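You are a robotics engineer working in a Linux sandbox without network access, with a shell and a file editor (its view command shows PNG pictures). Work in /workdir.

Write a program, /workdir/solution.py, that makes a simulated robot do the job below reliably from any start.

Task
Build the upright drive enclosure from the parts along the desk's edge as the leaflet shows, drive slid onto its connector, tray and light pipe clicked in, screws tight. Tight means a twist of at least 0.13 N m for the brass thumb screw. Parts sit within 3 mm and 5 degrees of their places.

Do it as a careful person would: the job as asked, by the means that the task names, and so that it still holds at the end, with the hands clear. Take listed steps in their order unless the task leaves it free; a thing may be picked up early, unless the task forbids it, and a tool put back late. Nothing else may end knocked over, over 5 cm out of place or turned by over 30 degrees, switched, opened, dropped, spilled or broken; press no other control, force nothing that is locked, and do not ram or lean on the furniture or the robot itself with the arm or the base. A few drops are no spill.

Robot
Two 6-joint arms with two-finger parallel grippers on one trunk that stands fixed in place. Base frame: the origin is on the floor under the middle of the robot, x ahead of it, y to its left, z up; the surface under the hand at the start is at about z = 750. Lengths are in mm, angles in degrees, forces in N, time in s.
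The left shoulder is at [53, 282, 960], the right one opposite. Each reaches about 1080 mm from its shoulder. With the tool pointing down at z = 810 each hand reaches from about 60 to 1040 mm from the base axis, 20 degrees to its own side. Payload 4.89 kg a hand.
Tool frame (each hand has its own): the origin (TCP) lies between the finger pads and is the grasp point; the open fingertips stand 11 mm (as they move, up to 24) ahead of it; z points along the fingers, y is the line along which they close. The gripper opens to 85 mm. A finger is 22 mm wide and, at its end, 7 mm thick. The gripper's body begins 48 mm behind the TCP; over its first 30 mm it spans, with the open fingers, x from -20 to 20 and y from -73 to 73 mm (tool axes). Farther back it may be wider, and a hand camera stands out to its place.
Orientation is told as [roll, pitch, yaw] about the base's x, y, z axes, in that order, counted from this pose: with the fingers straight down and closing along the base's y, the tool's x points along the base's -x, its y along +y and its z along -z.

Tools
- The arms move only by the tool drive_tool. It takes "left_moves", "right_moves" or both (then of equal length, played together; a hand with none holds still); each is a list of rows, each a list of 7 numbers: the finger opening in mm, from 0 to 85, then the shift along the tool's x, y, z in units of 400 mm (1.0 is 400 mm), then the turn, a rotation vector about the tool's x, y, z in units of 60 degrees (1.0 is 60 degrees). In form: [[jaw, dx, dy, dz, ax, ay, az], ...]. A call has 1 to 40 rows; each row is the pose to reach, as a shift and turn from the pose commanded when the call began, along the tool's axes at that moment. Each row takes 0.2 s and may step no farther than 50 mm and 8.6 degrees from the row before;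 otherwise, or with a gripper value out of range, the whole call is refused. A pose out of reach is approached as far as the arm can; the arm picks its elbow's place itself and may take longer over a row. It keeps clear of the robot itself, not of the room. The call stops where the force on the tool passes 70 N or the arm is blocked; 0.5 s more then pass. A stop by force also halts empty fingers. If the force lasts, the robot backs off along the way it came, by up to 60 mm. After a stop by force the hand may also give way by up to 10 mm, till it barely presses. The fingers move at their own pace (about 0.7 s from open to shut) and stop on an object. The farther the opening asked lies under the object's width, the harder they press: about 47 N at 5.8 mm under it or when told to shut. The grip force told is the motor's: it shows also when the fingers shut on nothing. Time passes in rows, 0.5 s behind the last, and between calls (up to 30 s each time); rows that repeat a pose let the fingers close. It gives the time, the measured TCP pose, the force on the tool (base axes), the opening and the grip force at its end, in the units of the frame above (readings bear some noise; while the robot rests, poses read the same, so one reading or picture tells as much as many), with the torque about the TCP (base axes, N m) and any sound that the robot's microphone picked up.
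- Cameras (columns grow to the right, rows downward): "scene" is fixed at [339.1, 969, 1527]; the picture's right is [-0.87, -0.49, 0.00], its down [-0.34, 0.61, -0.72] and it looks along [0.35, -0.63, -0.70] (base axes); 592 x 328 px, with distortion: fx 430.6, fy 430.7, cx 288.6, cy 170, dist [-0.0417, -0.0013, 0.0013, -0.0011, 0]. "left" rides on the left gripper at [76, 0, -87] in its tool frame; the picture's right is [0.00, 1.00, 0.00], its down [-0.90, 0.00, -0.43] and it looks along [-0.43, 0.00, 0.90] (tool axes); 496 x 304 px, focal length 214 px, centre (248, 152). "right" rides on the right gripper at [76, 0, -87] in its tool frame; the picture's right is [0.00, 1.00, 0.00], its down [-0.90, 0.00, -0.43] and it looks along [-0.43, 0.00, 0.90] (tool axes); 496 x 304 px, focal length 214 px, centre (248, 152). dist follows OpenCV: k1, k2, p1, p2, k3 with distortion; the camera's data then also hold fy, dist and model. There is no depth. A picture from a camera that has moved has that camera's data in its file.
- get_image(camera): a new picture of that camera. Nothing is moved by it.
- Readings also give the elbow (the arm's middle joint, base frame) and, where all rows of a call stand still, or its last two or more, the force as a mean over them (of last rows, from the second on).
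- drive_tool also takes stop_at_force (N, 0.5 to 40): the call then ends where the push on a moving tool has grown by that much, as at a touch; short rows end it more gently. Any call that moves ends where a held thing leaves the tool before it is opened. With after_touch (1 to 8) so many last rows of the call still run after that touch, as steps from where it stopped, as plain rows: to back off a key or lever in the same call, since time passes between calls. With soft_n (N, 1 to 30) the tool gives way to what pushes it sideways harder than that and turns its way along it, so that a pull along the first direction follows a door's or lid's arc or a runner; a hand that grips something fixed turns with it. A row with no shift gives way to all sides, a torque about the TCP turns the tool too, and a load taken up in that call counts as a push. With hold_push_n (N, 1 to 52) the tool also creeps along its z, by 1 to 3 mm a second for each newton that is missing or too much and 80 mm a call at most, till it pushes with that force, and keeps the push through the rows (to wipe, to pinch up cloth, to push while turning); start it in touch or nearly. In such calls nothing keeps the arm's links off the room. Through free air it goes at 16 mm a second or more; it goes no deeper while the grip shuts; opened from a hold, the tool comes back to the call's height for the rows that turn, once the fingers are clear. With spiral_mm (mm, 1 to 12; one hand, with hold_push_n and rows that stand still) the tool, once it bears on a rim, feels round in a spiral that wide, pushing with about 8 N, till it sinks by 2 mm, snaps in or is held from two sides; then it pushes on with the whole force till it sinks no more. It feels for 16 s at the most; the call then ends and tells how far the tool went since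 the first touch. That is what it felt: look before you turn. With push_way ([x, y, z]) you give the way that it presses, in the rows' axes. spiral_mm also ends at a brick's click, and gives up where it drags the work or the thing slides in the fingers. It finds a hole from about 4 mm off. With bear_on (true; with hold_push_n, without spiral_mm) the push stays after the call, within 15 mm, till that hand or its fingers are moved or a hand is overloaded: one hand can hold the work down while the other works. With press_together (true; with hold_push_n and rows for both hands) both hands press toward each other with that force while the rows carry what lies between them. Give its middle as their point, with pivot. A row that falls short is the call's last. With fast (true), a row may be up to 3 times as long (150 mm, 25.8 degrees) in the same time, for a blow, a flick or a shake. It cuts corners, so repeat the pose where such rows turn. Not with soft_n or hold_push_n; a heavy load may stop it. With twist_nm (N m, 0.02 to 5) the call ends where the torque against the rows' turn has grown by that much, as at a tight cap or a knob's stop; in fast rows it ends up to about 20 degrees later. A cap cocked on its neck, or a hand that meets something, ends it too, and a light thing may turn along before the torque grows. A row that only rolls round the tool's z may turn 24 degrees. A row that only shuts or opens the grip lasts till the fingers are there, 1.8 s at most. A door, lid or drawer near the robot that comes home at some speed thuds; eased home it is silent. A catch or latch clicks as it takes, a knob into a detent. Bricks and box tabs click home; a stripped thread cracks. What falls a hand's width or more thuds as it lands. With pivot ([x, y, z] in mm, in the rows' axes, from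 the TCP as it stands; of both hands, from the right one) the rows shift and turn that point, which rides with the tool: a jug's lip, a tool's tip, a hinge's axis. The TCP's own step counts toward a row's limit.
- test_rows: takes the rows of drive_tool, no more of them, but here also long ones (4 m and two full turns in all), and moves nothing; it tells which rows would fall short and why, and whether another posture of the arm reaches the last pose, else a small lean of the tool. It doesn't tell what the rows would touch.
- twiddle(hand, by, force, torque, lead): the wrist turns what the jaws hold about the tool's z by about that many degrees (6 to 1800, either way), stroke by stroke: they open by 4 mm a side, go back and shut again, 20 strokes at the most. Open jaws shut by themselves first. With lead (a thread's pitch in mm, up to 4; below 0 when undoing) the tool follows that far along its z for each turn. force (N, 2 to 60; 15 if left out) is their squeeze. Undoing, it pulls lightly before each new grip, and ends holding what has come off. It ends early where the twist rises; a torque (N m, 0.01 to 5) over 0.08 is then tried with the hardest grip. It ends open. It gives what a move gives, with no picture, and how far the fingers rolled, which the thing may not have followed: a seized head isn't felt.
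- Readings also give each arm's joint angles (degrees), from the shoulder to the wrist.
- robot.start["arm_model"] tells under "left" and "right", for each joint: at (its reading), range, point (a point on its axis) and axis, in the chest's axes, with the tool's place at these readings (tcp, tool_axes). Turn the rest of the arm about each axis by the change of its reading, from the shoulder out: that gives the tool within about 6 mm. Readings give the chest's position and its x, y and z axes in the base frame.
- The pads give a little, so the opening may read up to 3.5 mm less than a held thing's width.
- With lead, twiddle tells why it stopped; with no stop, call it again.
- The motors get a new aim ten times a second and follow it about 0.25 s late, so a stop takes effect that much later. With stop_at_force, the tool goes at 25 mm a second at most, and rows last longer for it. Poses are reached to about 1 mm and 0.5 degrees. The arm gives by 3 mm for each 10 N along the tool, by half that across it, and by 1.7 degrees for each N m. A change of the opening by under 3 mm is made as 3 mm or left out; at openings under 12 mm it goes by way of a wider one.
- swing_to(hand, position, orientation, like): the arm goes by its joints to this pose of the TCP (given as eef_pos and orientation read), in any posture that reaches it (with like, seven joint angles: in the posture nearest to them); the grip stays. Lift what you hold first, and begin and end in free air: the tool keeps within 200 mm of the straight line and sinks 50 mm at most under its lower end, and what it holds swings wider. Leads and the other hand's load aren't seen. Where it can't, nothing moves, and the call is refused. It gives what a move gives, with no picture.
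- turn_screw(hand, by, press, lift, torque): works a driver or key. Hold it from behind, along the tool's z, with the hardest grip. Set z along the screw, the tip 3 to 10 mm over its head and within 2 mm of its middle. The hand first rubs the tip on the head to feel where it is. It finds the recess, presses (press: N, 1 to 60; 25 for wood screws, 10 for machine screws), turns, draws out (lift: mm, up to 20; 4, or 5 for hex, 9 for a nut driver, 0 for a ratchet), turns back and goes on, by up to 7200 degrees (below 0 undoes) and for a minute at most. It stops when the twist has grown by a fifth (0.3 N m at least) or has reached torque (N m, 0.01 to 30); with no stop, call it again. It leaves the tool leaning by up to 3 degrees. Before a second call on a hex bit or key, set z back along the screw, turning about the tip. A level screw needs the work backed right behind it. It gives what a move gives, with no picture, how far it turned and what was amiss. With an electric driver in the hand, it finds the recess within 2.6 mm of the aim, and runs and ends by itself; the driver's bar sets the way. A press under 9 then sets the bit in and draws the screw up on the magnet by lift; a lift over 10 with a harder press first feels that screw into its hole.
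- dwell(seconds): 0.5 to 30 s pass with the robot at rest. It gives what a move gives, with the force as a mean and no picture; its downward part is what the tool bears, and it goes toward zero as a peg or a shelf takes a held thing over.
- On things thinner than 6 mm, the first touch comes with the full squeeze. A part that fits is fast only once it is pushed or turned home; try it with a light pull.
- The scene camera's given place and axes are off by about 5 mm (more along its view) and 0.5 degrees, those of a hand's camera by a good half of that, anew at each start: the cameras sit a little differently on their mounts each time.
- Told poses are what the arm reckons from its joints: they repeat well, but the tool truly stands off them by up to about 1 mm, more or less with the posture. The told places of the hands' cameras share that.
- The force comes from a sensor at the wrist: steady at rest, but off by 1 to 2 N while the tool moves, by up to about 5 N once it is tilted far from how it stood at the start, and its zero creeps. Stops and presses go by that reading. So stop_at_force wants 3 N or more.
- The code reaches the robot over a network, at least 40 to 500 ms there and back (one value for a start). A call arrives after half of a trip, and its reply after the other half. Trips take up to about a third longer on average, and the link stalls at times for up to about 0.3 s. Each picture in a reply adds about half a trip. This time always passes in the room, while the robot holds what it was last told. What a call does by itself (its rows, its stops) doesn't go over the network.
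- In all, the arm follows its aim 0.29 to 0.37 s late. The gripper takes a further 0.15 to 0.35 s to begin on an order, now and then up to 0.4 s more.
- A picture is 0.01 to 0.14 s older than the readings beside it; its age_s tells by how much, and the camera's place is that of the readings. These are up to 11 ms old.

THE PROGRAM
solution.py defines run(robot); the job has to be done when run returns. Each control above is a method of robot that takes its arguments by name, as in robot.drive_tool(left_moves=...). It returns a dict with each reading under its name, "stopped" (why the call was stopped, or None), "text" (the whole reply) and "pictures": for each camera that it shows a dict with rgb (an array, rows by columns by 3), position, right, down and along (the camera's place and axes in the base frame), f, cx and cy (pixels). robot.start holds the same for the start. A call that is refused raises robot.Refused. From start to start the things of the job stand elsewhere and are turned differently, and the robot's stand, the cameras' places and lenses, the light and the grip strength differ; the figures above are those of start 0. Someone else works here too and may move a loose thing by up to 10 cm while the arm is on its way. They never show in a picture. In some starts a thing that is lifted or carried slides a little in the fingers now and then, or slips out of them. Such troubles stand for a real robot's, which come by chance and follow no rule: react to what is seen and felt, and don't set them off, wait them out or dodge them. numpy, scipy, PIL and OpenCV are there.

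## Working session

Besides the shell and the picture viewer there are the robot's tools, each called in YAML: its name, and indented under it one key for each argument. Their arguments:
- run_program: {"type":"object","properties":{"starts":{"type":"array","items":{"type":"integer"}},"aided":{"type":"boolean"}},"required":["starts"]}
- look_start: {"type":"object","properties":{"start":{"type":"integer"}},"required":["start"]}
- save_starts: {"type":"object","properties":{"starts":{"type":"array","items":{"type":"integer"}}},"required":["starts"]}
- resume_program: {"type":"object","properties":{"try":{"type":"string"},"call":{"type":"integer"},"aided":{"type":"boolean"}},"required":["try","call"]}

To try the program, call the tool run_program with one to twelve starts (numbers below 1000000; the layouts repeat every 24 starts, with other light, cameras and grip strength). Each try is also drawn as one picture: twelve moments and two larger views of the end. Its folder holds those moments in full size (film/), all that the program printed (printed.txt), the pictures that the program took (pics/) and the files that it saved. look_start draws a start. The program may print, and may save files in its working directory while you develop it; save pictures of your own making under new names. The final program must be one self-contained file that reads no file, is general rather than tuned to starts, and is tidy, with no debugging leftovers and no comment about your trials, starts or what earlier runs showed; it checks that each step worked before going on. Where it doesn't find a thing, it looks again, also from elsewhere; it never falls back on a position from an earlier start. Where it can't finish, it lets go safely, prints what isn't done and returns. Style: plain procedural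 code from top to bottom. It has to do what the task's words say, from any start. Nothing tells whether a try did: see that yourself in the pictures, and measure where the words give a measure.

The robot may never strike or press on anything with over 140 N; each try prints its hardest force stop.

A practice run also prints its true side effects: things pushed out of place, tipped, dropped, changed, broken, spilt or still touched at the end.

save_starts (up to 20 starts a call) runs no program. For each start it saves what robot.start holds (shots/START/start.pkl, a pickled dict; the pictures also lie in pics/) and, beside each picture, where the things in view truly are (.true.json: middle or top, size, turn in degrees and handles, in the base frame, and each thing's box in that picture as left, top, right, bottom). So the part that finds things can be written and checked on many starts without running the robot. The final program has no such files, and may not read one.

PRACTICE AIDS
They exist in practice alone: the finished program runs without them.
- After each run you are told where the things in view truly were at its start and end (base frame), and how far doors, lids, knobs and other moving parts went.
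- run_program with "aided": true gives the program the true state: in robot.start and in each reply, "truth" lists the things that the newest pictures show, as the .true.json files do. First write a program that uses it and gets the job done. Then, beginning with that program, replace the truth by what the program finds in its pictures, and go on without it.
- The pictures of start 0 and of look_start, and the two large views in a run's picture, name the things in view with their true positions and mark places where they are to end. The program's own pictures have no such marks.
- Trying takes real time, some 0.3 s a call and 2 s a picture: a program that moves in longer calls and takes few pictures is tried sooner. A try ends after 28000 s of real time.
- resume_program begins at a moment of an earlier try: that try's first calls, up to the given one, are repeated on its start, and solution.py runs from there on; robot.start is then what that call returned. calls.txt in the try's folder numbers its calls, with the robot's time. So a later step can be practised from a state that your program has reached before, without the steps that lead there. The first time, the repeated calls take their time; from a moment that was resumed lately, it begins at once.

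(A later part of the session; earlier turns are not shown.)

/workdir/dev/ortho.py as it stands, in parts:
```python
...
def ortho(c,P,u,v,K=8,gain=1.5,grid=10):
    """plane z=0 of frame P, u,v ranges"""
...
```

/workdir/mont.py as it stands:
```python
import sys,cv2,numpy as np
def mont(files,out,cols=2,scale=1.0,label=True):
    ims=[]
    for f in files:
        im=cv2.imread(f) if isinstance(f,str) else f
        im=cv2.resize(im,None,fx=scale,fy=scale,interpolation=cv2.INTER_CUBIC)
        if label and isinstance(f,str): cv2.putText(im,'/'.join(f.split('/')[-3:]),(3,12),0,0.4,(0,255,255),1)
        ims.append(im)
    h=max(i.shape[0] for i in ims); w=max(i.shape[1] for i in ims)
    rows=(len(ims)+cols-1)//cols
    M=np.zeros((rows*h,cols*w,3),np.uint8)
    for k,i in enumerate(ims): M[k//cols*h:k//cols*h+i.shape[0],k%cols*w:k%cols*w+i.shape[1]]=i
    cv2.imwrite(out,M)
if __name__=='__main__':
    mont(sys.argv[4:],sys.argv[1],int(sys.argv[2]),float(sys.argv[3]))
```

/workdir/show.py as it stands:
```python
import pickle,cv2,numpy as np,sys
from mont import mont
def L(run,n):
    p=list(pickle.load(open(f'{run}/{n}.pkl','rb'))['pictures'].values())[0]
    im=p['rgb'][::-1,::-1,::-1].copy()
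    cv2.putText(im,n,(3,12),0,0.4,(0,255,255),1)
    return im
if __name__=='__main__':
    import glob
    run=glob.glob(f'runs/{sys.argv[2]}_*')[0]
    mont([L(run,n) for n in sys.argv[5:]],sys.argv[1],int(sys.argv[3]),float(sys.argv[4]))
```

run_program:
  starts: [0,1,2,3,4,5,6,7,8,9,10,11]
  aided: true

```text
start 0: the program ran to its end; ended at 131 s after 43 calls; force stops 0; side effects: none; picture: runs/011_start0/film.png
truly, at the start (base frame, mm): enclosure stand middle [886.0, -18.0, 758.0], turned -81.0 degrees; damper pad middle [820.0, 158.0, 755.0], turned -102.0 degrees; damper pad middle [732.0, -89.0, 755.0], turned 161.0 degrees; bridge board middle [762.0, -326.0, 802.0], turned 0.0 degrees; locking wedge middle [762.0, -280.0, 806.0], turned -90.0 degrees; drive rail middle [753.0, 44.0, 757.0], turned -108.0 degrees; upright sleeve middle [884.0, 200.0, 810.0], turned -89.0 degrees; upright tray middle [890.0, -300.0, 769.0], turned -92.0 degrees; archive drive middle [734.0, 217.0, 805.0], turned -9.0 degrees; brass thumb screw middle [844.0, -152.0, 761.0], turned 127.0 degrees; brass thumb screw middle [720.0, -171.0, 760.0], turned 81.0 degrees; light pipe middle [704.0, -266.0, 756.0], turned 146.0 degrees; archive drive holder middle [734.0, 217.0, 761.0], turned -99.0 degrees; enclosure parts holder middle [762.0, -235.0, 760.0], turned -90.0 degrees; rail holder middle [802.0, -10.0, 755.0], turned -90.0 degrees; enclosure leaflet middle [861.0, 580.0, 883.0], turned -89.0 degrees
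truly, at the end (base frame, mm): enclosure stand middle [886.0, -18.0, 758.0], turned -81.0 degrees; damper pad middle [820.0, 158.0, 755.0], turned -102.0 degrees; damper pad middle [732.0, -89.0, 755.0], turned 161.0 degrees; bridge board middle [762.0, -326.0, 802.0], turned 0.0 degrees; locking wedge middle [762.0, -280.0, 806.0], turned -90.0 degrees; drive rail middle [753.0, 44.0, 757.0], turned -108.0 degrees; upright sleeve middle [884.0, 200.0, 810.0], turned -89.0 degrees; upright tray middle [890.0, -300.0, 769.0], turned -92.0 degrees; archive drive middle [734.0, 217.0, 805.0], turned -9.0 degrees; brass thumb screw middle [844.0, -152.0, 761.0], turned 127.0 degrees; brass thumb screw middle [720.0, -171.0, 760.0], turned 81.0 degrees; light pipe middle [704.0, -266.0, 756.0], turned 146.0 degrees
truly, parts that move: screw box lid turns from 0 (shut) to 150 (open) degrees: -0 at the start, -0 to -0 on the way, -0 at the end

start 1: the program ran to its end; ended at 125 s after 42 calls; force stops 0; side effects: none; picture: runs/011_start1/film.png
truly, at the start (base frame, mm): enclosure stand middle [911.0, -6.0, 758.0], turned -18.0 degrees; damper pad middle [902.0, -177.0, 755.0], turned 46.0 degrees; damper pad middle [706.0, 49.0, 755.0], turned 38.0 degrees; bridge board middle [756.0, -322.0, 802.0], turned 0.0 degrees; locking wedge middle [755.0, -276.0, 806.0], turned -90.0 degrees; drive rail middle [760.0, 7.0, 763.0], turned -90.0 degrees; upright sleeve middle [881.0, 201.0, 810.0], turned -92.0 degrees; upright tray middle [898.0, -373.0, 769.0], turned -109.0 degrees; archive drive middle [788.0, 188.0, 805.0], turned 7.0 degrees; brass thumb screw middle [696.0, -127.0, 761.0], turned 37.0 degrees; brass thumb screw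 middle [711.0, -72.0, 761.0], turned 80.0 degrees; light pipe middle [774.0, -374.0, 756.0], turned -95.0 degrees; enclosure parts holder middle [755.0, -231.0, 760.0], turned -90.0 degrees; archive drive holder middle [788.0, 188.0, 761.0], turned -83.0 degrees; rail holder middle [761.0, 7.0, 755.0], turned -90.0 degrees
truly, at the end (base frame, mm): enclosure stand middle [911.0, -6.0, 758.0], turned -18.0 degrees; damper pad middle [902.0, -177.0, 755.0], turned 46.0 degrees; damper pad middle [706.0, 49.0, 755.0], turned 38.0 degrees; bridge board middle [756.0, -322.0, 802.0], turned 0.0 degrees; locking wedge middle [755.0, -276.0, 806.0], turned -90.0 degrees; drive rail middle [760.0, 7.0, 763.0], turned -90.0 degrees; upright sleeve middle [881.0, 201.0, 810.0], turned -92.0 degrees; upright tray middle [898.0, -373.0, 769.0], turned -109.0 degrees; archive drive middle [788.0, 188.0, 805.0], turned 7.0 degrees; brass thumb screw middle [696.0, -127.0, 761.0], turned 37.0 degrees; brass thumb screw middle [711.0, -72.0, 761.0], turned 80.0 degrees; light pipe middle [774.0, -374.0, 756.0], turned -95.0 degrees; enclosure leaflet middle [828.0, 601.0, 883.0], turned -77.0 degrees
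truly, parts that move: screw box lid turns from 0 (shut) to 150 (open) degrees: -0 at the start, -0 to -0 on the way, -0 at the end

start 2: the program ran to its end; ended at 121 s after 43 calls; force stops 0; side effects: none; picture: runs/011_start2/film.png
truly, at the start (base frame, mm): enclosure stand middle [922.0, 59.0, 758.0], turned -92.0 degrees; damper pad middle [814.0, 399.0, 755.0], turned 52.0 degrees; bridge board middle [724.0, -268.0, 802.0], turned -10.0 degrees; locking wedge middle [732.0, -223.0, 806.0], turned -100.0 degrees; drive rail middle [735.0, 67.0, 757.0], turned 89.0 degrees; upright sleeve middle [879.0, 303.0, 810.0], turned -88.0 degrees; upright tray middle [904.0, -244.0, 769.0], turned -111.0 degrees; archive drive middle [724.0, 305.0, 805.0], turned 5.0 degrees; brass thumb screw middle [816.0, -22.0, 761.0], turned 137.0 degrees; brass thumb screw middle [848.0, -230.0, 761.0], turned -53.0 degrees; light pipe middle [811.0, -69.0, 756.0], turned 31.0 degrees; enclosure parts holder middle [740.0, -179.0, 760.0], turned -100.0 degrees; archive drive holder middle [725.0, 305.0, 761.0], turned -85.0 degrees; rail holder middle [802.0, 90.0, 755.0], turned -90.0 degrees
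truly, at the end (base frame, mm): enclosure stand middle [922.0, 59.0, 758.0], turned -92.0 degrees; damper pad middle [814.0, 399.0, 755.0], turned 52.0 degrees; bridge board middle [724.0, -268.0, 802.0], turned -10.0 degrees; locking wedge middle [732.0, -223.0, 806.0], turned -100.0 degrees; drive rail middle [735.0, 67.0, 757.0], turned 89.0 degrees; upright sleeve middle [879.0, 303.0, 810.0], turned -88.0 degrees; upright tray middle [904.0, -244.0, 769.0], turned -111.0 degrees; archive drive middle [724.0, 305.0, 805.0], turned 5.0 degrees; brass thumb screw middle [816.0, -22.0, 761.0], turned 137.0 degrees; brass thumb screw middle [848.0, -230.0, 761.0], turned -53.0 degrees; light pipe middle [811.0, -69.0, 756.0], turned 31.0 degrees; archive drive holder middle [725.0, 305.0, 761.0], turned -85.0 degrees
truly, parts that move: screw box lid turns from 0 (shut) to 150 (open) degrees: -0 at the start, -0 to -0 on the way, -0 at the end

start 3: the program ran to its end; ended at 128 s after 42 calls; force stops 0; side effects: none; picture: runs/011_start3/film.png
truly, at the start (base frame, mm): enclosure stand middle [911.0, 119.0, 758.0], turned 6.0 degrees; damper pad middle [940.0, 2.0, 755.0], turned 158.0 degrees; damper pad middle [888.0, -45.0, 755.0], turned 150.0 degrees; bridge board middle [754.0, -236.0, 802.0], turned -1.0 degrees; locking wedge middle [755.0, -190.0, 806.0], turned -92.0 degrees; drive rail middle [728.0, 143.0, 756.0], turned 87.0 degrees; upright sleeve middle [884.0, 331.0, 810.0], turned -90.0 degrees; upright tray middle [906.0, -262.0, 769.0], turned -97.0 degrees; archive drive middle [780.0, 318.0, 805.0], turned -4.0 degrees; brass thumb screw middle [777.0, 0.0, 761.0], turned -92.0 degrees; brass thumb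 screw middle [716.0, 8.0, 761.0], turned -155.0 degrees; light pipe middle [929.0, -103.0, 756.0], turned -85.0 degrees; enclosure parts holder middle [757.0, -145.0, 760.0], turned -92.0 degrees; archive drive holder middle [780.0, 318.0, 761.0], turned -94.0 degrees; rail holder middle [764.0, 123.0, 755.0], turned -106.0 degrees
truly, at the end (base frame, mm): enclosure stand middle [911.0, 119.0, 758.0], turned 6.0 degrees; damper pad middle [940.0, 210.0, 755.0], turned 56.0 degrees; damper pad middle [940.0, 2.0, 755.0], turned 158.0 degrees; damper pad middle [888.0, -45.0, 755.0], turned 150.0 degrees; bridge board middle [754.0, -236.0, 802.0], turned -1.0 degrees; locking wedge middle [755.0, -190.0, 806.0], turned -92.0 degrees; drive rail middle [728.0, 143.0, 756.0], turned 87.0 degrees; upright sleeve middle [884.0, 331.0, 810.0], turned -90.0 degrees; upright tray middle [906.0, -262.0, 769.0], turned -97.0 degrees; archive drive middle [780.0, 318.0, 805.0], turned -4.0 degrees; brass thumb screw middle [777.0, 0.0, 761.0], turned -92.0 degrees; brass thumb screw middle [716.0, 8.0, 761.0], turned -155.0 degrees; light pipe middle [929.0, -103.0, 756.0], turned -85.0 degrees
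truly, parts that move: screw box lid turns from 0 (shut) to 150 (open) degrees: -0 at the start, -0 to -0 on the way, -0 at the end

start 4: the program ran to its end; ended at 116 s after 41 calls; force stops 0; side effects: none; picture: runs/011_start4/film.png
truly, at the start (base frame, mm): enclosure stand middle [845.0, 48.0, 760.0], turned -14.0 degrees; damper pad middle [640.0, 108.0, 755.0], turned 113.0 degrees; damper pad middle [594.0, -61.0, 755.0], turned 51.0 degrees; damper pad middle [826.0, 153.0, 755.0], turned 120.0 degrees; bridge board middle [662.0, -276.0, 802.0], turned 0.0 degrees; locking wedge middle [662.0, -230.0, 806.0], turned -90.0 degrees; drive rail middle [708.0, 69.0, 763.0], turned -75.0 degrees; upright sleeve middle [848.0, 268.0, 812.0], turned 19.0 degrees; upright tray middle [818.0, -210.0, 769.0], turned 27.0 degrees; archive drive middle [648.0, 287.0, 805.0], turned 12.0 degrees; brass thumb screw middle [608.0, -192.0, 761.0], turned -140.0 degrees; brass thumb screw middle [703.0, -368.0, 761.0], turned 151.0 degrees; light pipe middle [739.0, -51.0, 756.0], turned -44.0 degrees; archive drive holder middle [648.0, 287.0, 761.0], turned -78.0 degrees; enclosure parts holder middle [662.0, -185.0, 760.0], turned -90.0 degrees; rail holder middle [709.0, 69.0, 755.0], turned -75.0 degrees
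truly, at the end (base frame, mm): enclosure stand middle [845.0, 48.0, 760.0], turned -14.0 degrees; damper pad middle [640.0, 108.0, 755.0], turned 113.0 degrees; damper pad middle [594.0, -61.0, 755.0], turned 51.0 degrees; damper pad middle [826.0, 153.0, 755.0], turned 120.0 degrees; bridge board middle [662.0, -276.0, 802.0], turned 0.0 degrees; locking wedge middle [662.0, -230.0, 806.0], turned -90.0 degrees; drive rail middle [708.0, 69.0, 763.0], turned -75.0 degrees; upright sleeve middle [848.0, 268.0, 812.0], turned 19.0 degrees; upright tray middle [818.0, -210.0, 769.0], turned 27.0 degrees; archive drive middle [648.0, 287.0, 805.0], turned 12.0 degrees; brass thumb screw middle [608.0, -192.0, 761.0], turned -140.0 degrees; brass thumb screw middle [703.0, -368.0, 761.0], turned 151.0 degrees; light pipe middle [739.0, -51.0, 756.0], turned -44.0 degrees; enclosure leaflet middle [749.0, 619.0, 883.0], turned -85.0 degrees; archive drive holder middle [648.0, 287.0, 761.0], turned -78.0 degrees
truly, parts that move: screw box lid turns from 0 (shut) to 150 (open) degrees: -0 at the start, -0 to -0 on the way, -0 at the end

start 5: the program ran to its end; ended at 135 s after 43 calls; force stops 0; side effects: none; picture: runs/011_start5/film.png
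truly, at the start (base frame, mm): enclosure stand middle [858.0, -96.0, 758.0], turned -92.0 degrees; damper pad middle [766.0, -205.0, 755.0], turned -143.0 degrees; damper pad middle [690.0, -139.0, 755.0], turned -62.0 degrees; damper pad middle [774.0, 52.0, 755.0], turned -131.0 degrees; bridge board middle [704.0, -421.0, 802.0], turned 5.0 degrees; locking wedge middle [700.0, -376.0, 806.0], turned -85.0 degrees; drive rail middle [754.0, -65.0, 763.0], turned -95.0 degrees; upright sleeve middle [841.0, 126.0, 810.0], turned -82.0 degrees; upright tray middle [838.0, -450.0, 769.0], turned 95.0 degrees; archive drive middle [682.0, 59.0, 805.0], turned -5.0 degrees; brass thumb screw middle [696.0, -524.0, 761.0], turned 6.0 degrees; brass thumb screw middle [796.0, -262.0, 761.0], turned 150.0 degrees; light pipe middle [734.0, -525.0, 756.0], turned 23.0 degrees; enclosure parts holder middle [696.0, -331.0, 760.0], turned -85.0 degrees; archive drive holder middle [682.0, 59.0, 761.0], turned -95.0 degrees; rail holder middle [755.0, -65.0, 755.0], turned -95.0 degrees
truly, at the end (base frame, mm): enclosure stand middle [858.0, -96.0, 758.0], turned -92.0 degrees; damper pad middle [766.0, -205.0, 755.0], turned -143.0 degrees; damper pad middle [690.0, -139.0, 755.0], turned -62.0 degrees; damper pad middle [774.0, 52.0, 755.0], turned -131.0 degrees; bridge board middle [704.0, -421.0, 802.0], turned 5.0 degrees; locking wedge middle [700.0, -376.0, 806.0], turned -85.0 degrees; drive rail middle [754.0, -65.0, 763.0], turned -95.0 degrees; upright sleeve middle [841.0, 126.0, 810.0], turned -82.0 degrees; upright tray middle [838.0, -450.0, 769.0], turned 95.0 degrees; archive drive middle [682.0, 59.0, 805.0], turned -5.0 degrees; brass thumb screw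 middle [696.0, -524.0, 761.0], turned 6.0 degrees; brass thumb screw middle [796.0, -262.0, 761.0], turned 150.0 degrees; light pipe middle [734.0, -525.0, 756.0], turned 23.0 degrees; enclosure leaflet middle [772.0, 496.0, 883.0], turned -80.0 degrees; enclosure parts holder middle [696.0, -331.0, 760.0], turned -85.0 degrees

start 6: the program ran to its end; ended at 130 s after 42 calls; force stops 0; side effects: none; picture: runs/011_start6/film.png
truly, at the start (base frame, mm): enclosure stand middle [903.0, -45.0, 758.0], turned -77.0 degrees; damper pad middle [937.0, -334.0, 755.0], turned 149.0 degrees; damper pad middle [847.0, -346.0, 755.0], turned -145.0 degrees; bridge board middle [751.0, -361.0, 802.0], turned 0.0 degrees; locking wedge middle [751.0, -316.0, 806.0], turned -90.0 degrees; drive rail middle [887.0, -209.0, 757.0], turned -38.0 degrees; upright sleeve middle [875.0, 168.0, 810.0], turned -90.0 degrees; upright tray middle [849.0, -511.0, 769.0], turned -169.0 degrees; archive drive middle [777.0, 163.0, 805.0], turned -10.0 degrees; brass thumb screw middle [735.0, -21.0, 761.0], turned -5.0 degrees; light pipe middle [728.0, -104.0, 756.0], turned -29.0 degrees; archive drive holder middle [777.0, 163.0, 761.0], turned -100.0 degrees; enclosure leaflet middle [828.0, 538.0, 883.0], turned -80.0 degrees; rail holder middle [802.0, -60.0, 755.0], turned -90.0 degrees
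truly, at the end (base frame, mm): enclosure stand middle [903.0, -45.0, 758.0], turned -77.0 degrees; damper pad middle [937.0, -334.0, 755.0], turned 149.0 degrees; damper pad middle [847.0, -346.0, 755.0], turned -145.0 degrees; bridge board middle [751.0, -361.0, 802.0], turned 0.0 degrees; locking wedge middle [751.0, -316.0, 806.0], turned -90.0 degrees; drive rail middle [887.0, -209.0, 757.0], turned -38.0 degrees; upright sleeve middle [875.0, 168.0, 810.0], turned -90.0 degrees; upright tray middle [849.0, -511.0, 769.0], turned -169.0 degrees; archive drive middle [777.0, 163.0, 805.0], turned -10.0 degrees; brass thumb screw middle [735.0, -21.0, 761.0], turned -5.0 degrees; brass thumb screw middle [806.0, -274.0, 761.0], turned 132.0 degrees; light pipe middle [728.0, -104.0, 756.0], turned -29.0 degrees; enclosure leaflet middle [828.0, 538.0, 883.0], turned -80.0 degrees
truly, parts that move: screw box lid turns from 0 (shut) to 150 (open) degrees: -0 at the start, -0 to -0 on the way, -0 at the end

start 7: the program ran to its end; ended at 129 s after 42 calls; force stops 0; side effects: none; picture: runs/011_start7/film.png
truly, at the start (base frame, mm): enclosure stand middle [848.0, 61.0, 758.0], turned 88.0 degrees; damper pad middle [735.0, -85.0, 755.0], turned -108.0 degrees; damper pad middle [799.0, -145.0, 755.0], turned 155.0 degrees; bridge board middle [678.0, -214.0, 802.0], turned 4.0 degrees; locking wedge middle [675.0, -169.0, 806.0], turned -86.0 degrees; drive rail middle [774.0, 53.0, 757.0], turned -88.0 degrees; upright sleeve middle [832.0, 267.0, 810.0], turned -85.0 degrees; upright tray middle [894.0, -206.0, 813.0], turned -93.0 degrees; archive drive middle [726.0, 274.0, 805.0], turned 10.0 degrees; brass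 thumb screw middle [764.0, -282.0, 761.0], turned -72.0 degrees; brass thumb screw middle [685.0, 126.0, 761.0], turned -19.0 degrees; light pipe middle [806.0, -83.0, 756.0], turned 177.0 degrees; enclosure parts holder middle [671.0, -124.0, 760.0], turned -86.0 degrees; archive drive holder middle [726.0, 274.0, 761.0], turned -80.0 degrees; rail holder middle [752.0, 40.0, 755.0], turned -90.0 degrees
truly, at the end (base frame, mm): enclosure stand middle [848.0, 61.0, 758.0], turned 88.0 degrees; damper pad middle [735.0, -85.0, 755.0], turned -108.0 degrees; damper pad middle [799.0, -145.0, 755.0], turned 155.0 degrees; bridge board middle [678.0, -214.0, 802.0], turned 4.0 degrees; locking wedge middle [675.0, -169.0, 806.0], turned -86.0 degrees; drive rail middle [774.0, 53.0, 757.0], turned -88.0 degrees; upright sleeve middle [832.0, 267.0, 810.0], turned -85.0 degrees; upright tray middle [894.0, -206.0, 813.0], turned -93.0 degrees; archive drive middle [726.0, 274.0, 805.0], turned 10.0 degrees; brass thumb screw middle [764.0, -282.0, 761.0], turned -72.0 degrees; brass thumb screw middle [685.0, 126.0, 761.0], turned -19.0 degrees; light pipe middle [806.0, -83.0, 756.0], turned 177.0 degrees; enclosure leaflet middle [789.0, 635.0, 883.0], turned -80.0 degrees
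truly, parts that move: screw box lid turns from 0 (shut) to 150 (open) degrees: -0 at the start, -0 to -0 on the way, -0 at the end

start 8: the program ran to its end; ended at 124 s after 43 calls; force stops 0; side effects: none; picture: runs/011_start8/film.png
truly, at the start (base frame, mm): enclosure stand middle [905.0, 180.0, 758.0], turned 124.0 degrees; damper pad middle [736.0, 75.0, 755.0], turned 145.0 degrees; damper pad middle [946.0, 28.0, 755.0], turned -3.0 degrees; damper pad middle [710.0, -327.0, 755.0], turned -103.0 degrees; bridge board middle [730.0, -190.0, 802.0], turned -3.0 degrees; locking wedge middle [732.0, -145.0, 806.0], turned -93.0 degrees; drive rail middle [799.0, 89.0, 763.0], turned -91.0 degrees; upright sleeve middle [947.0, 364.0, 812.0], turned -36.0 degrees; upright tray middle [856.0, -239.0, 769.0], turned -94.0 degrees; archive drive middle [739.0, 292.0, 805.0], turned -13.0 degrees; brass thumb screw middle [700.0, 169.0, 761.0], turned -38.0 degrees; brass thumb screw middle [749.0, 127.0, 761.0], turned -134.0 degrees; light pipe middle [801.0, -87.0, 756.0], turned 70.0 degrees; archive drive holder middle [739.0, 292.0, 761.0], turned -103.0 degrees; enclosure parts holder middle [734.0, -100.0, 760.0], turned -93.0 degrees; rail holder middle [800.0, 89.0, 755.0], turned -91.0 degrees
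truly, at the end (base frame, mm): enclosure stand middle [905.0, 180.0, 758.0], turned 124.0 degrees; damper pad middle [736.0, 75.0, 755.0], turned 145.0 degrees; damper pad middle [946.0, 28.0, 755.0], turned -3.0 degrees; damper pad middle [710.0, -327.0, 755.0], turned -103.0 degrees; bridge board middle [730.0, -190.0, 802.0], turned -3.0 degrees; locking wedge middle [732.0, -145.0, 806.0], turned -93.0 degrees; drive rail middle [799.0, 89.0, 763.0], turned -91.0 degrees; upright sleeve middle [947.0, 364.0, 812.0], turned -36.0 degrees; upright tray middle [856.0, -239.0, 769.0], turned -94.0 degrees; archive drive middle [739.0, 292.0, 805.0], turned -13.0 degrees; brass thumb screw middle [700.0, 169.0, 761.0], turned -38.0 degrees; brass thumb screw middle [749.0, 127.0, 761.0], turned -134.0 degrees; light pipe middle [801.0, -87.0, 756.0], turned 70.0 degrees
truly, parts that move: screw box lid turns from 0 (shut) to 150 (open) degrees: -0 at the start, -0 to -0 on the way, -0 at the end

start 9: the program ran to its end; ended at 126 s after 44 calls; force stops 0; side effects: none; picture: runs/011_start9/film.png
truly, at the start (base frame, mm): enclosure stand middle [828.0, 35.0, 758.0], turned 11.0 degrees; damper pad middle [591.0, 221.0, 755.0], turned 172.0 degrees; damper pad middle [618.0, 42.0, 755.0], turned 90.0 degrees; damper pad middle [617.0, 95.0, 755.0], turned 52.0 degrees; bridge board middle [662.0, -276.0, 802.0], turned 0.0 degrees; locking wedge middle [662.0, -230.0, 806.0], turned -90.0 degrees; drive rail middle [677.0, 39.0, 763.0], turned -81.0 degrees; upright sleeve middle [837.0, 238.0, 812.0], turned 34.0 degrees; upright tray middle [784.0, -151.0, 769.0], turned 102.0 degrees; archive drive middle [670.0,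 233.0, 805.0], turned -11.0 degrees; brass thumb screw middle [604.0, -116.0, 761.0], turned -22.0 degrees; brass thumb screw middle [709.0, -356.0, 761.0], turned -62.0 degrees; light pipe middle [705.0, -182.0, 756.0], turned 109.0 degrees; enclosure parts holder middle [662.0, -185.0, 760.0], turned -90.0 degrees; archive drive holder middle [670.0, 233.0, 761.0], turned -101.0 degrees; enclosure leaflet middle [752.0, 615.0, 883.0], turned -86.0 degrees
truly, at the end (base frame, mm): enclosure stand middle [828.0, 35.0, 758.0], turned 11.0 degrees; damper pad middle [591.0, 221.0, 755.0], turned 172.0 degrees; damper pad middle [618.0, 42.0, 755.0], turned 90.0 degrees; damper pad middle [617.0, 95.0, 755.0], turned 52.0 degrees; bridge board middle [662.0, -276.0, 802.0], turned 0.0 degrees; locking wedge middle [662.0, -230.0, 806.0], turned -90.0 degrees; drive rail middle [677.0, 39.0, 763.0], turned -81.0 degrees; upright sleeve middle [837.0, 238.0, 812.0], turned 34.0 degrees; upright tray middle [784.0, -151.0, 769.0], turned 102.0 degrees; archive drive middle [670.0, 233.0, 805.0], turned -11.0 degrees; brass thumb screw middle [604.0, -116.0, 761.0], turned -22.0 degrees; brass thumb screw middle [709.0, -356.0, 761.0], turned -62.0 degrees; enclosure leaflet middle [752.0, 615.0, 883.0], turned -86.0 degrees; archive drive holder middle [670.0, 233.0, 761.0], turned -101.0 degrees
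truly, parts that move: screw box lid turns from 0 (shut) to 150 (open) degrees: -0 at the start, -0 to -0 on the way, -0 at the end

start 10: the program ran to its end; ended at 120 s after 43 calls; force stops 0; side effects: none; picture: runs/011_start10/film.png
truly, at the start (base frame, mm): enclosure stand middle [872.0, -4.0, 759.0], turned 39.0 degrees; damper pad middle [861.0, -123.0, 755.0], turned 128.0 degrees; damper pad middle [679.0, 15.0, 755.0], turned 128.0 degrees; damper pad middle [845.0, 137.0, 755.0], turned -15.0 degrees; bridge board middle [746.0, -347.0, 802.0], turned -1.0 degrees; locking wedge middle [747.0, -301.0, 806.0], turned -91.0 degrees; drive rail middle [671.0, -211.0, 757.0], turned 99.0 degrees; upright sleeve middle [892.0, 226.0, 812.0], turned 15.0 degrees; upright tray middle [869.0, -278.0, 769.0], turned 92.0 degrees; archive drive middle [685.0, 150.0, 805.0], turned -10.0 degrees; brass thumb screw middle [745.0, 35.0, 761.0], turned 144.0 degrees; brass thumb screw middle [874.0, -127.0, 771.0], turned 20.0 degrees; light pipe middle [660.0, -341.0, 756.0], turned 14.0 degrees; archive drive holder middle [685.0, 150.0, 761.0], turned -100.0 degrees; enclosure parts holder middle [748.0, -256.0, 760.0], turned -91.0 degrees; rail holder middle [752.0, -60.0, 755.0], turned -90.0 degrees
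truly, at the end (base frame, mm): enclosure stand middle [872.0, -4.0, 759.0], turned 39.0 degrees; damper pad middle [861.0, -123.0, 755.0], turned 128.0 degrees; damper pad middle [679.0, 15.0, 755.0], turned 128.0 degrees; damper pad middle [845.0, 137.0, 755.0], turned -15.0 degrees; bridge board middle [746.0, -347.0, 802.0], turned -1.0 degrees; locking wedge middle [747.0, -301.0, 806.0], turned -91.0 degrees; drive rail middle [671.0, -211.0, 757.0], turned 99.0 degrees; upright sleeve middle [892.0, 226.0, 812.0], turned 15.0 degrees; upright tray middle [869.0, -278.0, 769.0], turned 92.0 degrees; archive drive middle [685.0, 150.0, 805.0], turned -10.0 degrees; brass thumb screw middle [745.0, 35.0, 761.0], turned 144.0 degrees; brass thumb screw middle [874.0, -127.0, 771.0], turned 20.0 degrees; light pipe middle [660.0, -341.0, 756.0], turned 14.0 degrees; enclosure leaflet middle [807.0, 515.0, 883.0], turned -87.0 degrees
truly, parts that move: screw box lid turns from 0 (shut) to 150 (open) degrees: -0 at the start, -0 to -0 on the way, -0 at the end

start 11: the program ran to its end; ended at 128 s after 42 calls; force stops 0; side effects: none; picture: runs/011_start11/film.png
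truly, at the start (base frame, mm): enclosure stand middle [933.0, 109.0, 760.0], turned -47.0 degrees; damper pad middle [857.0, -163.0, 755.0], turned 111.0 degrees; damper pad middle [811.0, -23.0, 755.0], turned 98.0 degrees; bridge board middle [740.0, -259.0, 802.0], turned -8.0 degrees; locking wedge middle [746.0, -213.0, 806.0], turned -98.0 degrees; drive rail middle [802.0, 68.0, 763.0], turned -72.0 degrees; upright sleeve middle [875.0, 319.0, 810.0], turned -90.0 degrees; upright tray middle [934.0, -124.0, 813.0], turned -103.0 degrees; archive drive middle [733.0, 326.0, 805.0], turned 4.0 degrees; brass thumb screw middle [760.0, -26.0, 761.0], turned 39.0 degrees; brass thumb screw middle [747.0, 103.0, 761.0], turned 171.0 degrees; light pipe middle [796.0, 258.0, 756.0], turned -111.0 degrees; archive drive holder middle [733.0, 326.0, 761.0], turned -86.0 degrees; enclosure parts holder middle [752.0, -169.0, 760.0], turned -98.0 degrees; rail holder middle [802.0, 90.0, 755.0], turned -90.0 degrees
truly, at the end (base frame, mm): enclosure stand middle [933.0, 109.0, 760.0], turned -47.0 degrees; damper pad middle [857.0, -163.0, 755.0], turned 111.0 degrees; damper pad middle [811.0, -23.0, 755.0], turned 98.0 degrees; bridge board middle [740.0, -259.0, 802.0], turned -8.0 degrees; locking wedge middle [746.0, -213.0, 806.0], turned -98.0 degrees; drive rail middle [802.0, 68.0, 763.0], turned -72.0 degrees; upright sleeve middle [875.0, 319.0, 810.0], turned -90.0 degrees; upright tray middle [934.0, -124.0, 813.0], turned -103.0 degrees; archive drive middle [733.0, 326.0, 805.0], turned 4.0 degrees; brass thumb screw middle [760.0, -26.0, 761.0], turned 39.0 degrees; brass thumb screw middle [747.0, 103.0, 761.0], turned 171.0 degrees; archive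 drive holder middle [733.0, 326.0, 761.0], turned -86.0 degrees
truly, parts that move: screw box lid turns from 0 (shut) to 150 (open) degrees: -0 at the start, -0 to -0 on the way, -0 at the end
```

```bash
cd /workdir; ls -l --time-style=full-iso runs/*/left0.pkl runs/*/right_shut.pkl | awk '{print $7,$9}' | head -12; python3 - <<'E'
from show import *
import glob
r=glob.glob('runs/*_start8')[0]
mont([L(r,f'left{i}') for i in range(7)]+[L(r,f'right{i}') for i in range(8)]+[L(r,'left_shut')],'v/a.png',4,1)
E
```

```text
10:50:49.491584896 runs/011_start0/left0.pkl
10:51:52.804453389 runs/011_start0/right_shut.pkl
10:50:23.192969128 runs/011_start1/left0.pkl
10:51:26.777870957 runs/011_start1/right_shut.pkl
10:50:21.183757024 runs/011_start10/left0.pkl
10:51:23.562501335 runs/011_start10/right_shut.pkl
10:50:34.102105194 runs/011_start11/left0.pkl
10:51:38.983191374 runs/011_start11/right_shut.pkl
10:50:46.607098728 runs/011_start2/left0.pkl
10:51:48.796588967 runs/011_start2/right_shut.pkl
10:50:21.864799259 runs/011_start3/left0.pkl
10:51:27.981169070 runs/011_start3/right_shut.pkl
```

View /workdir/v/a.png

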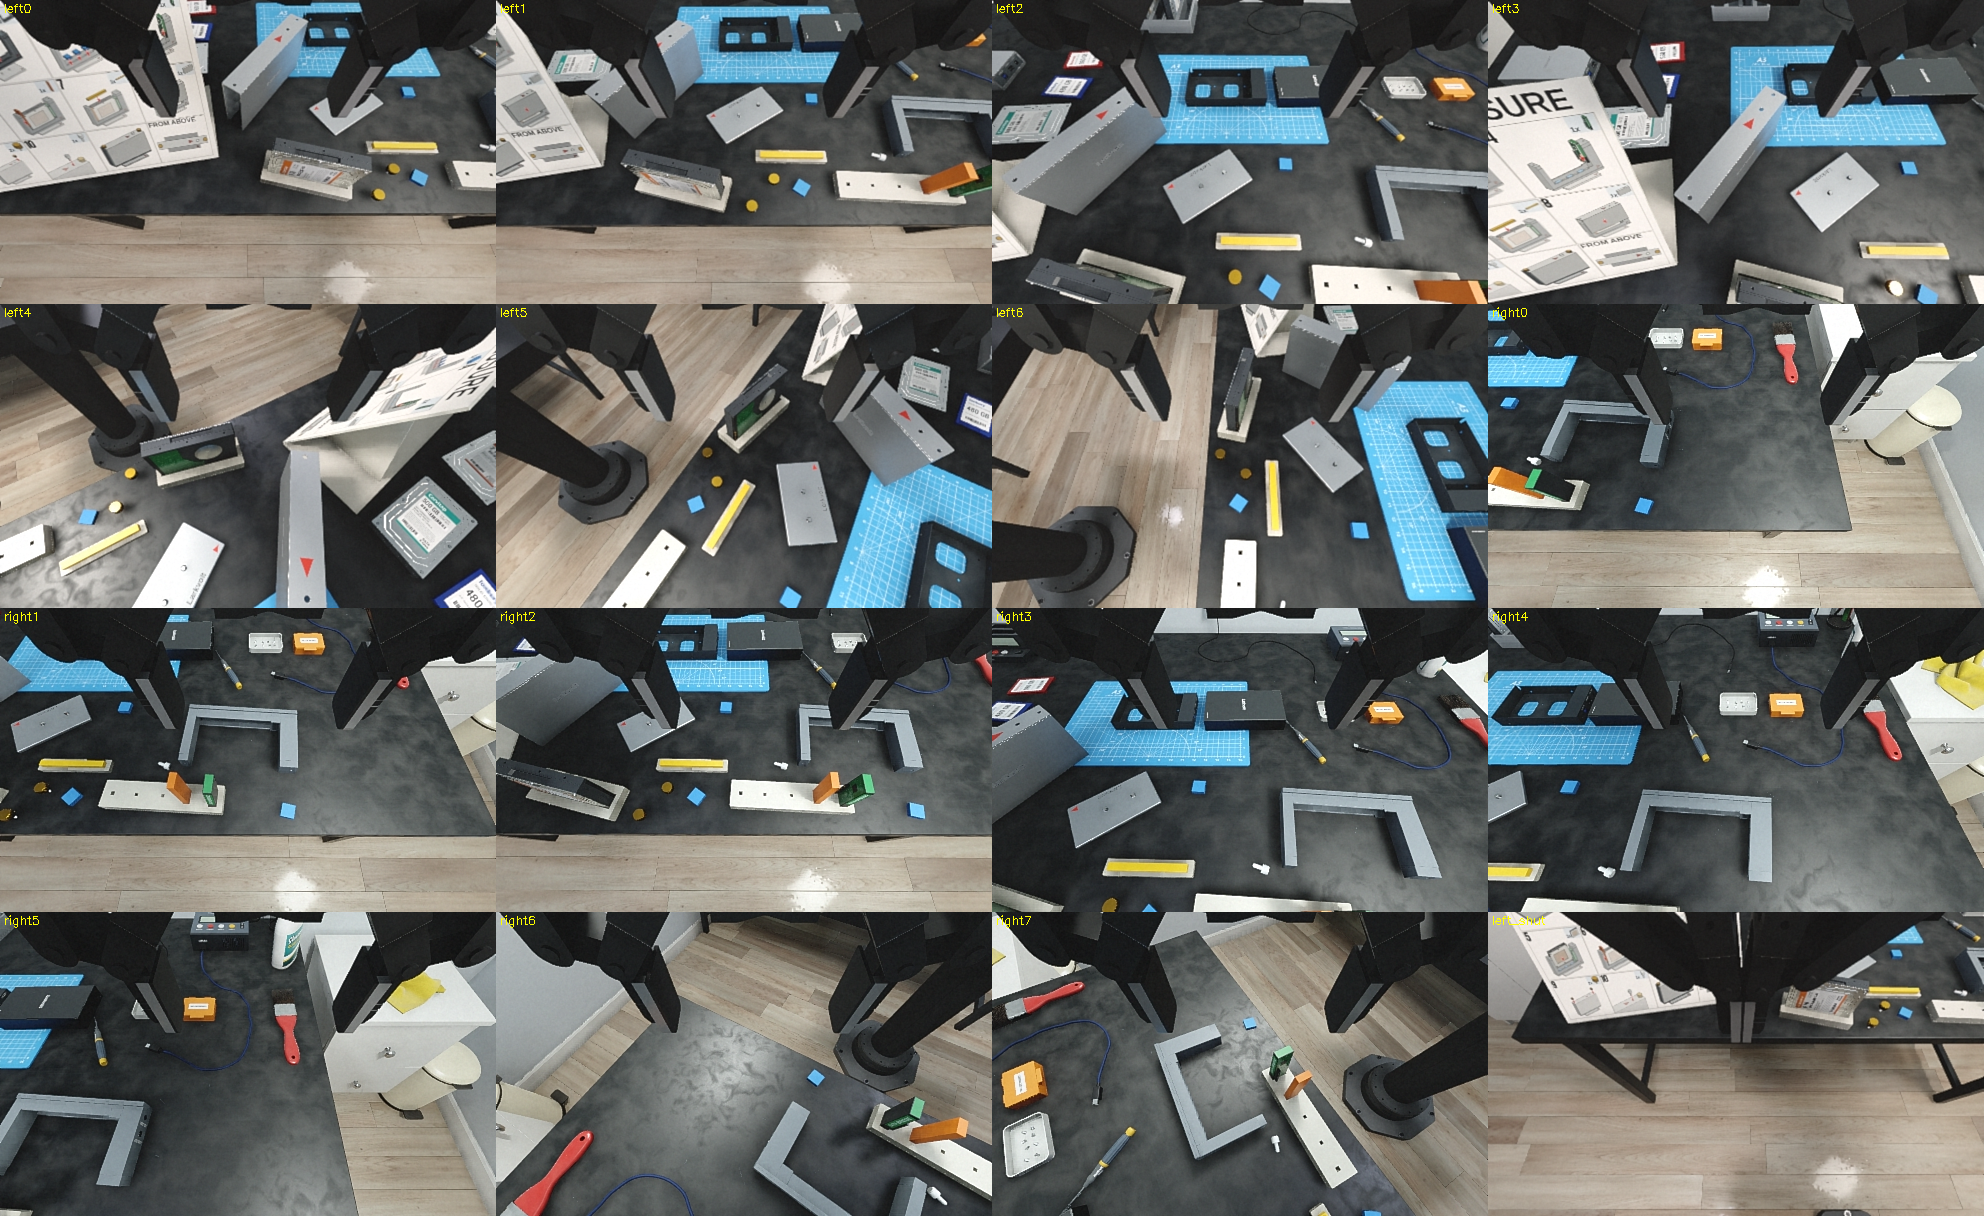

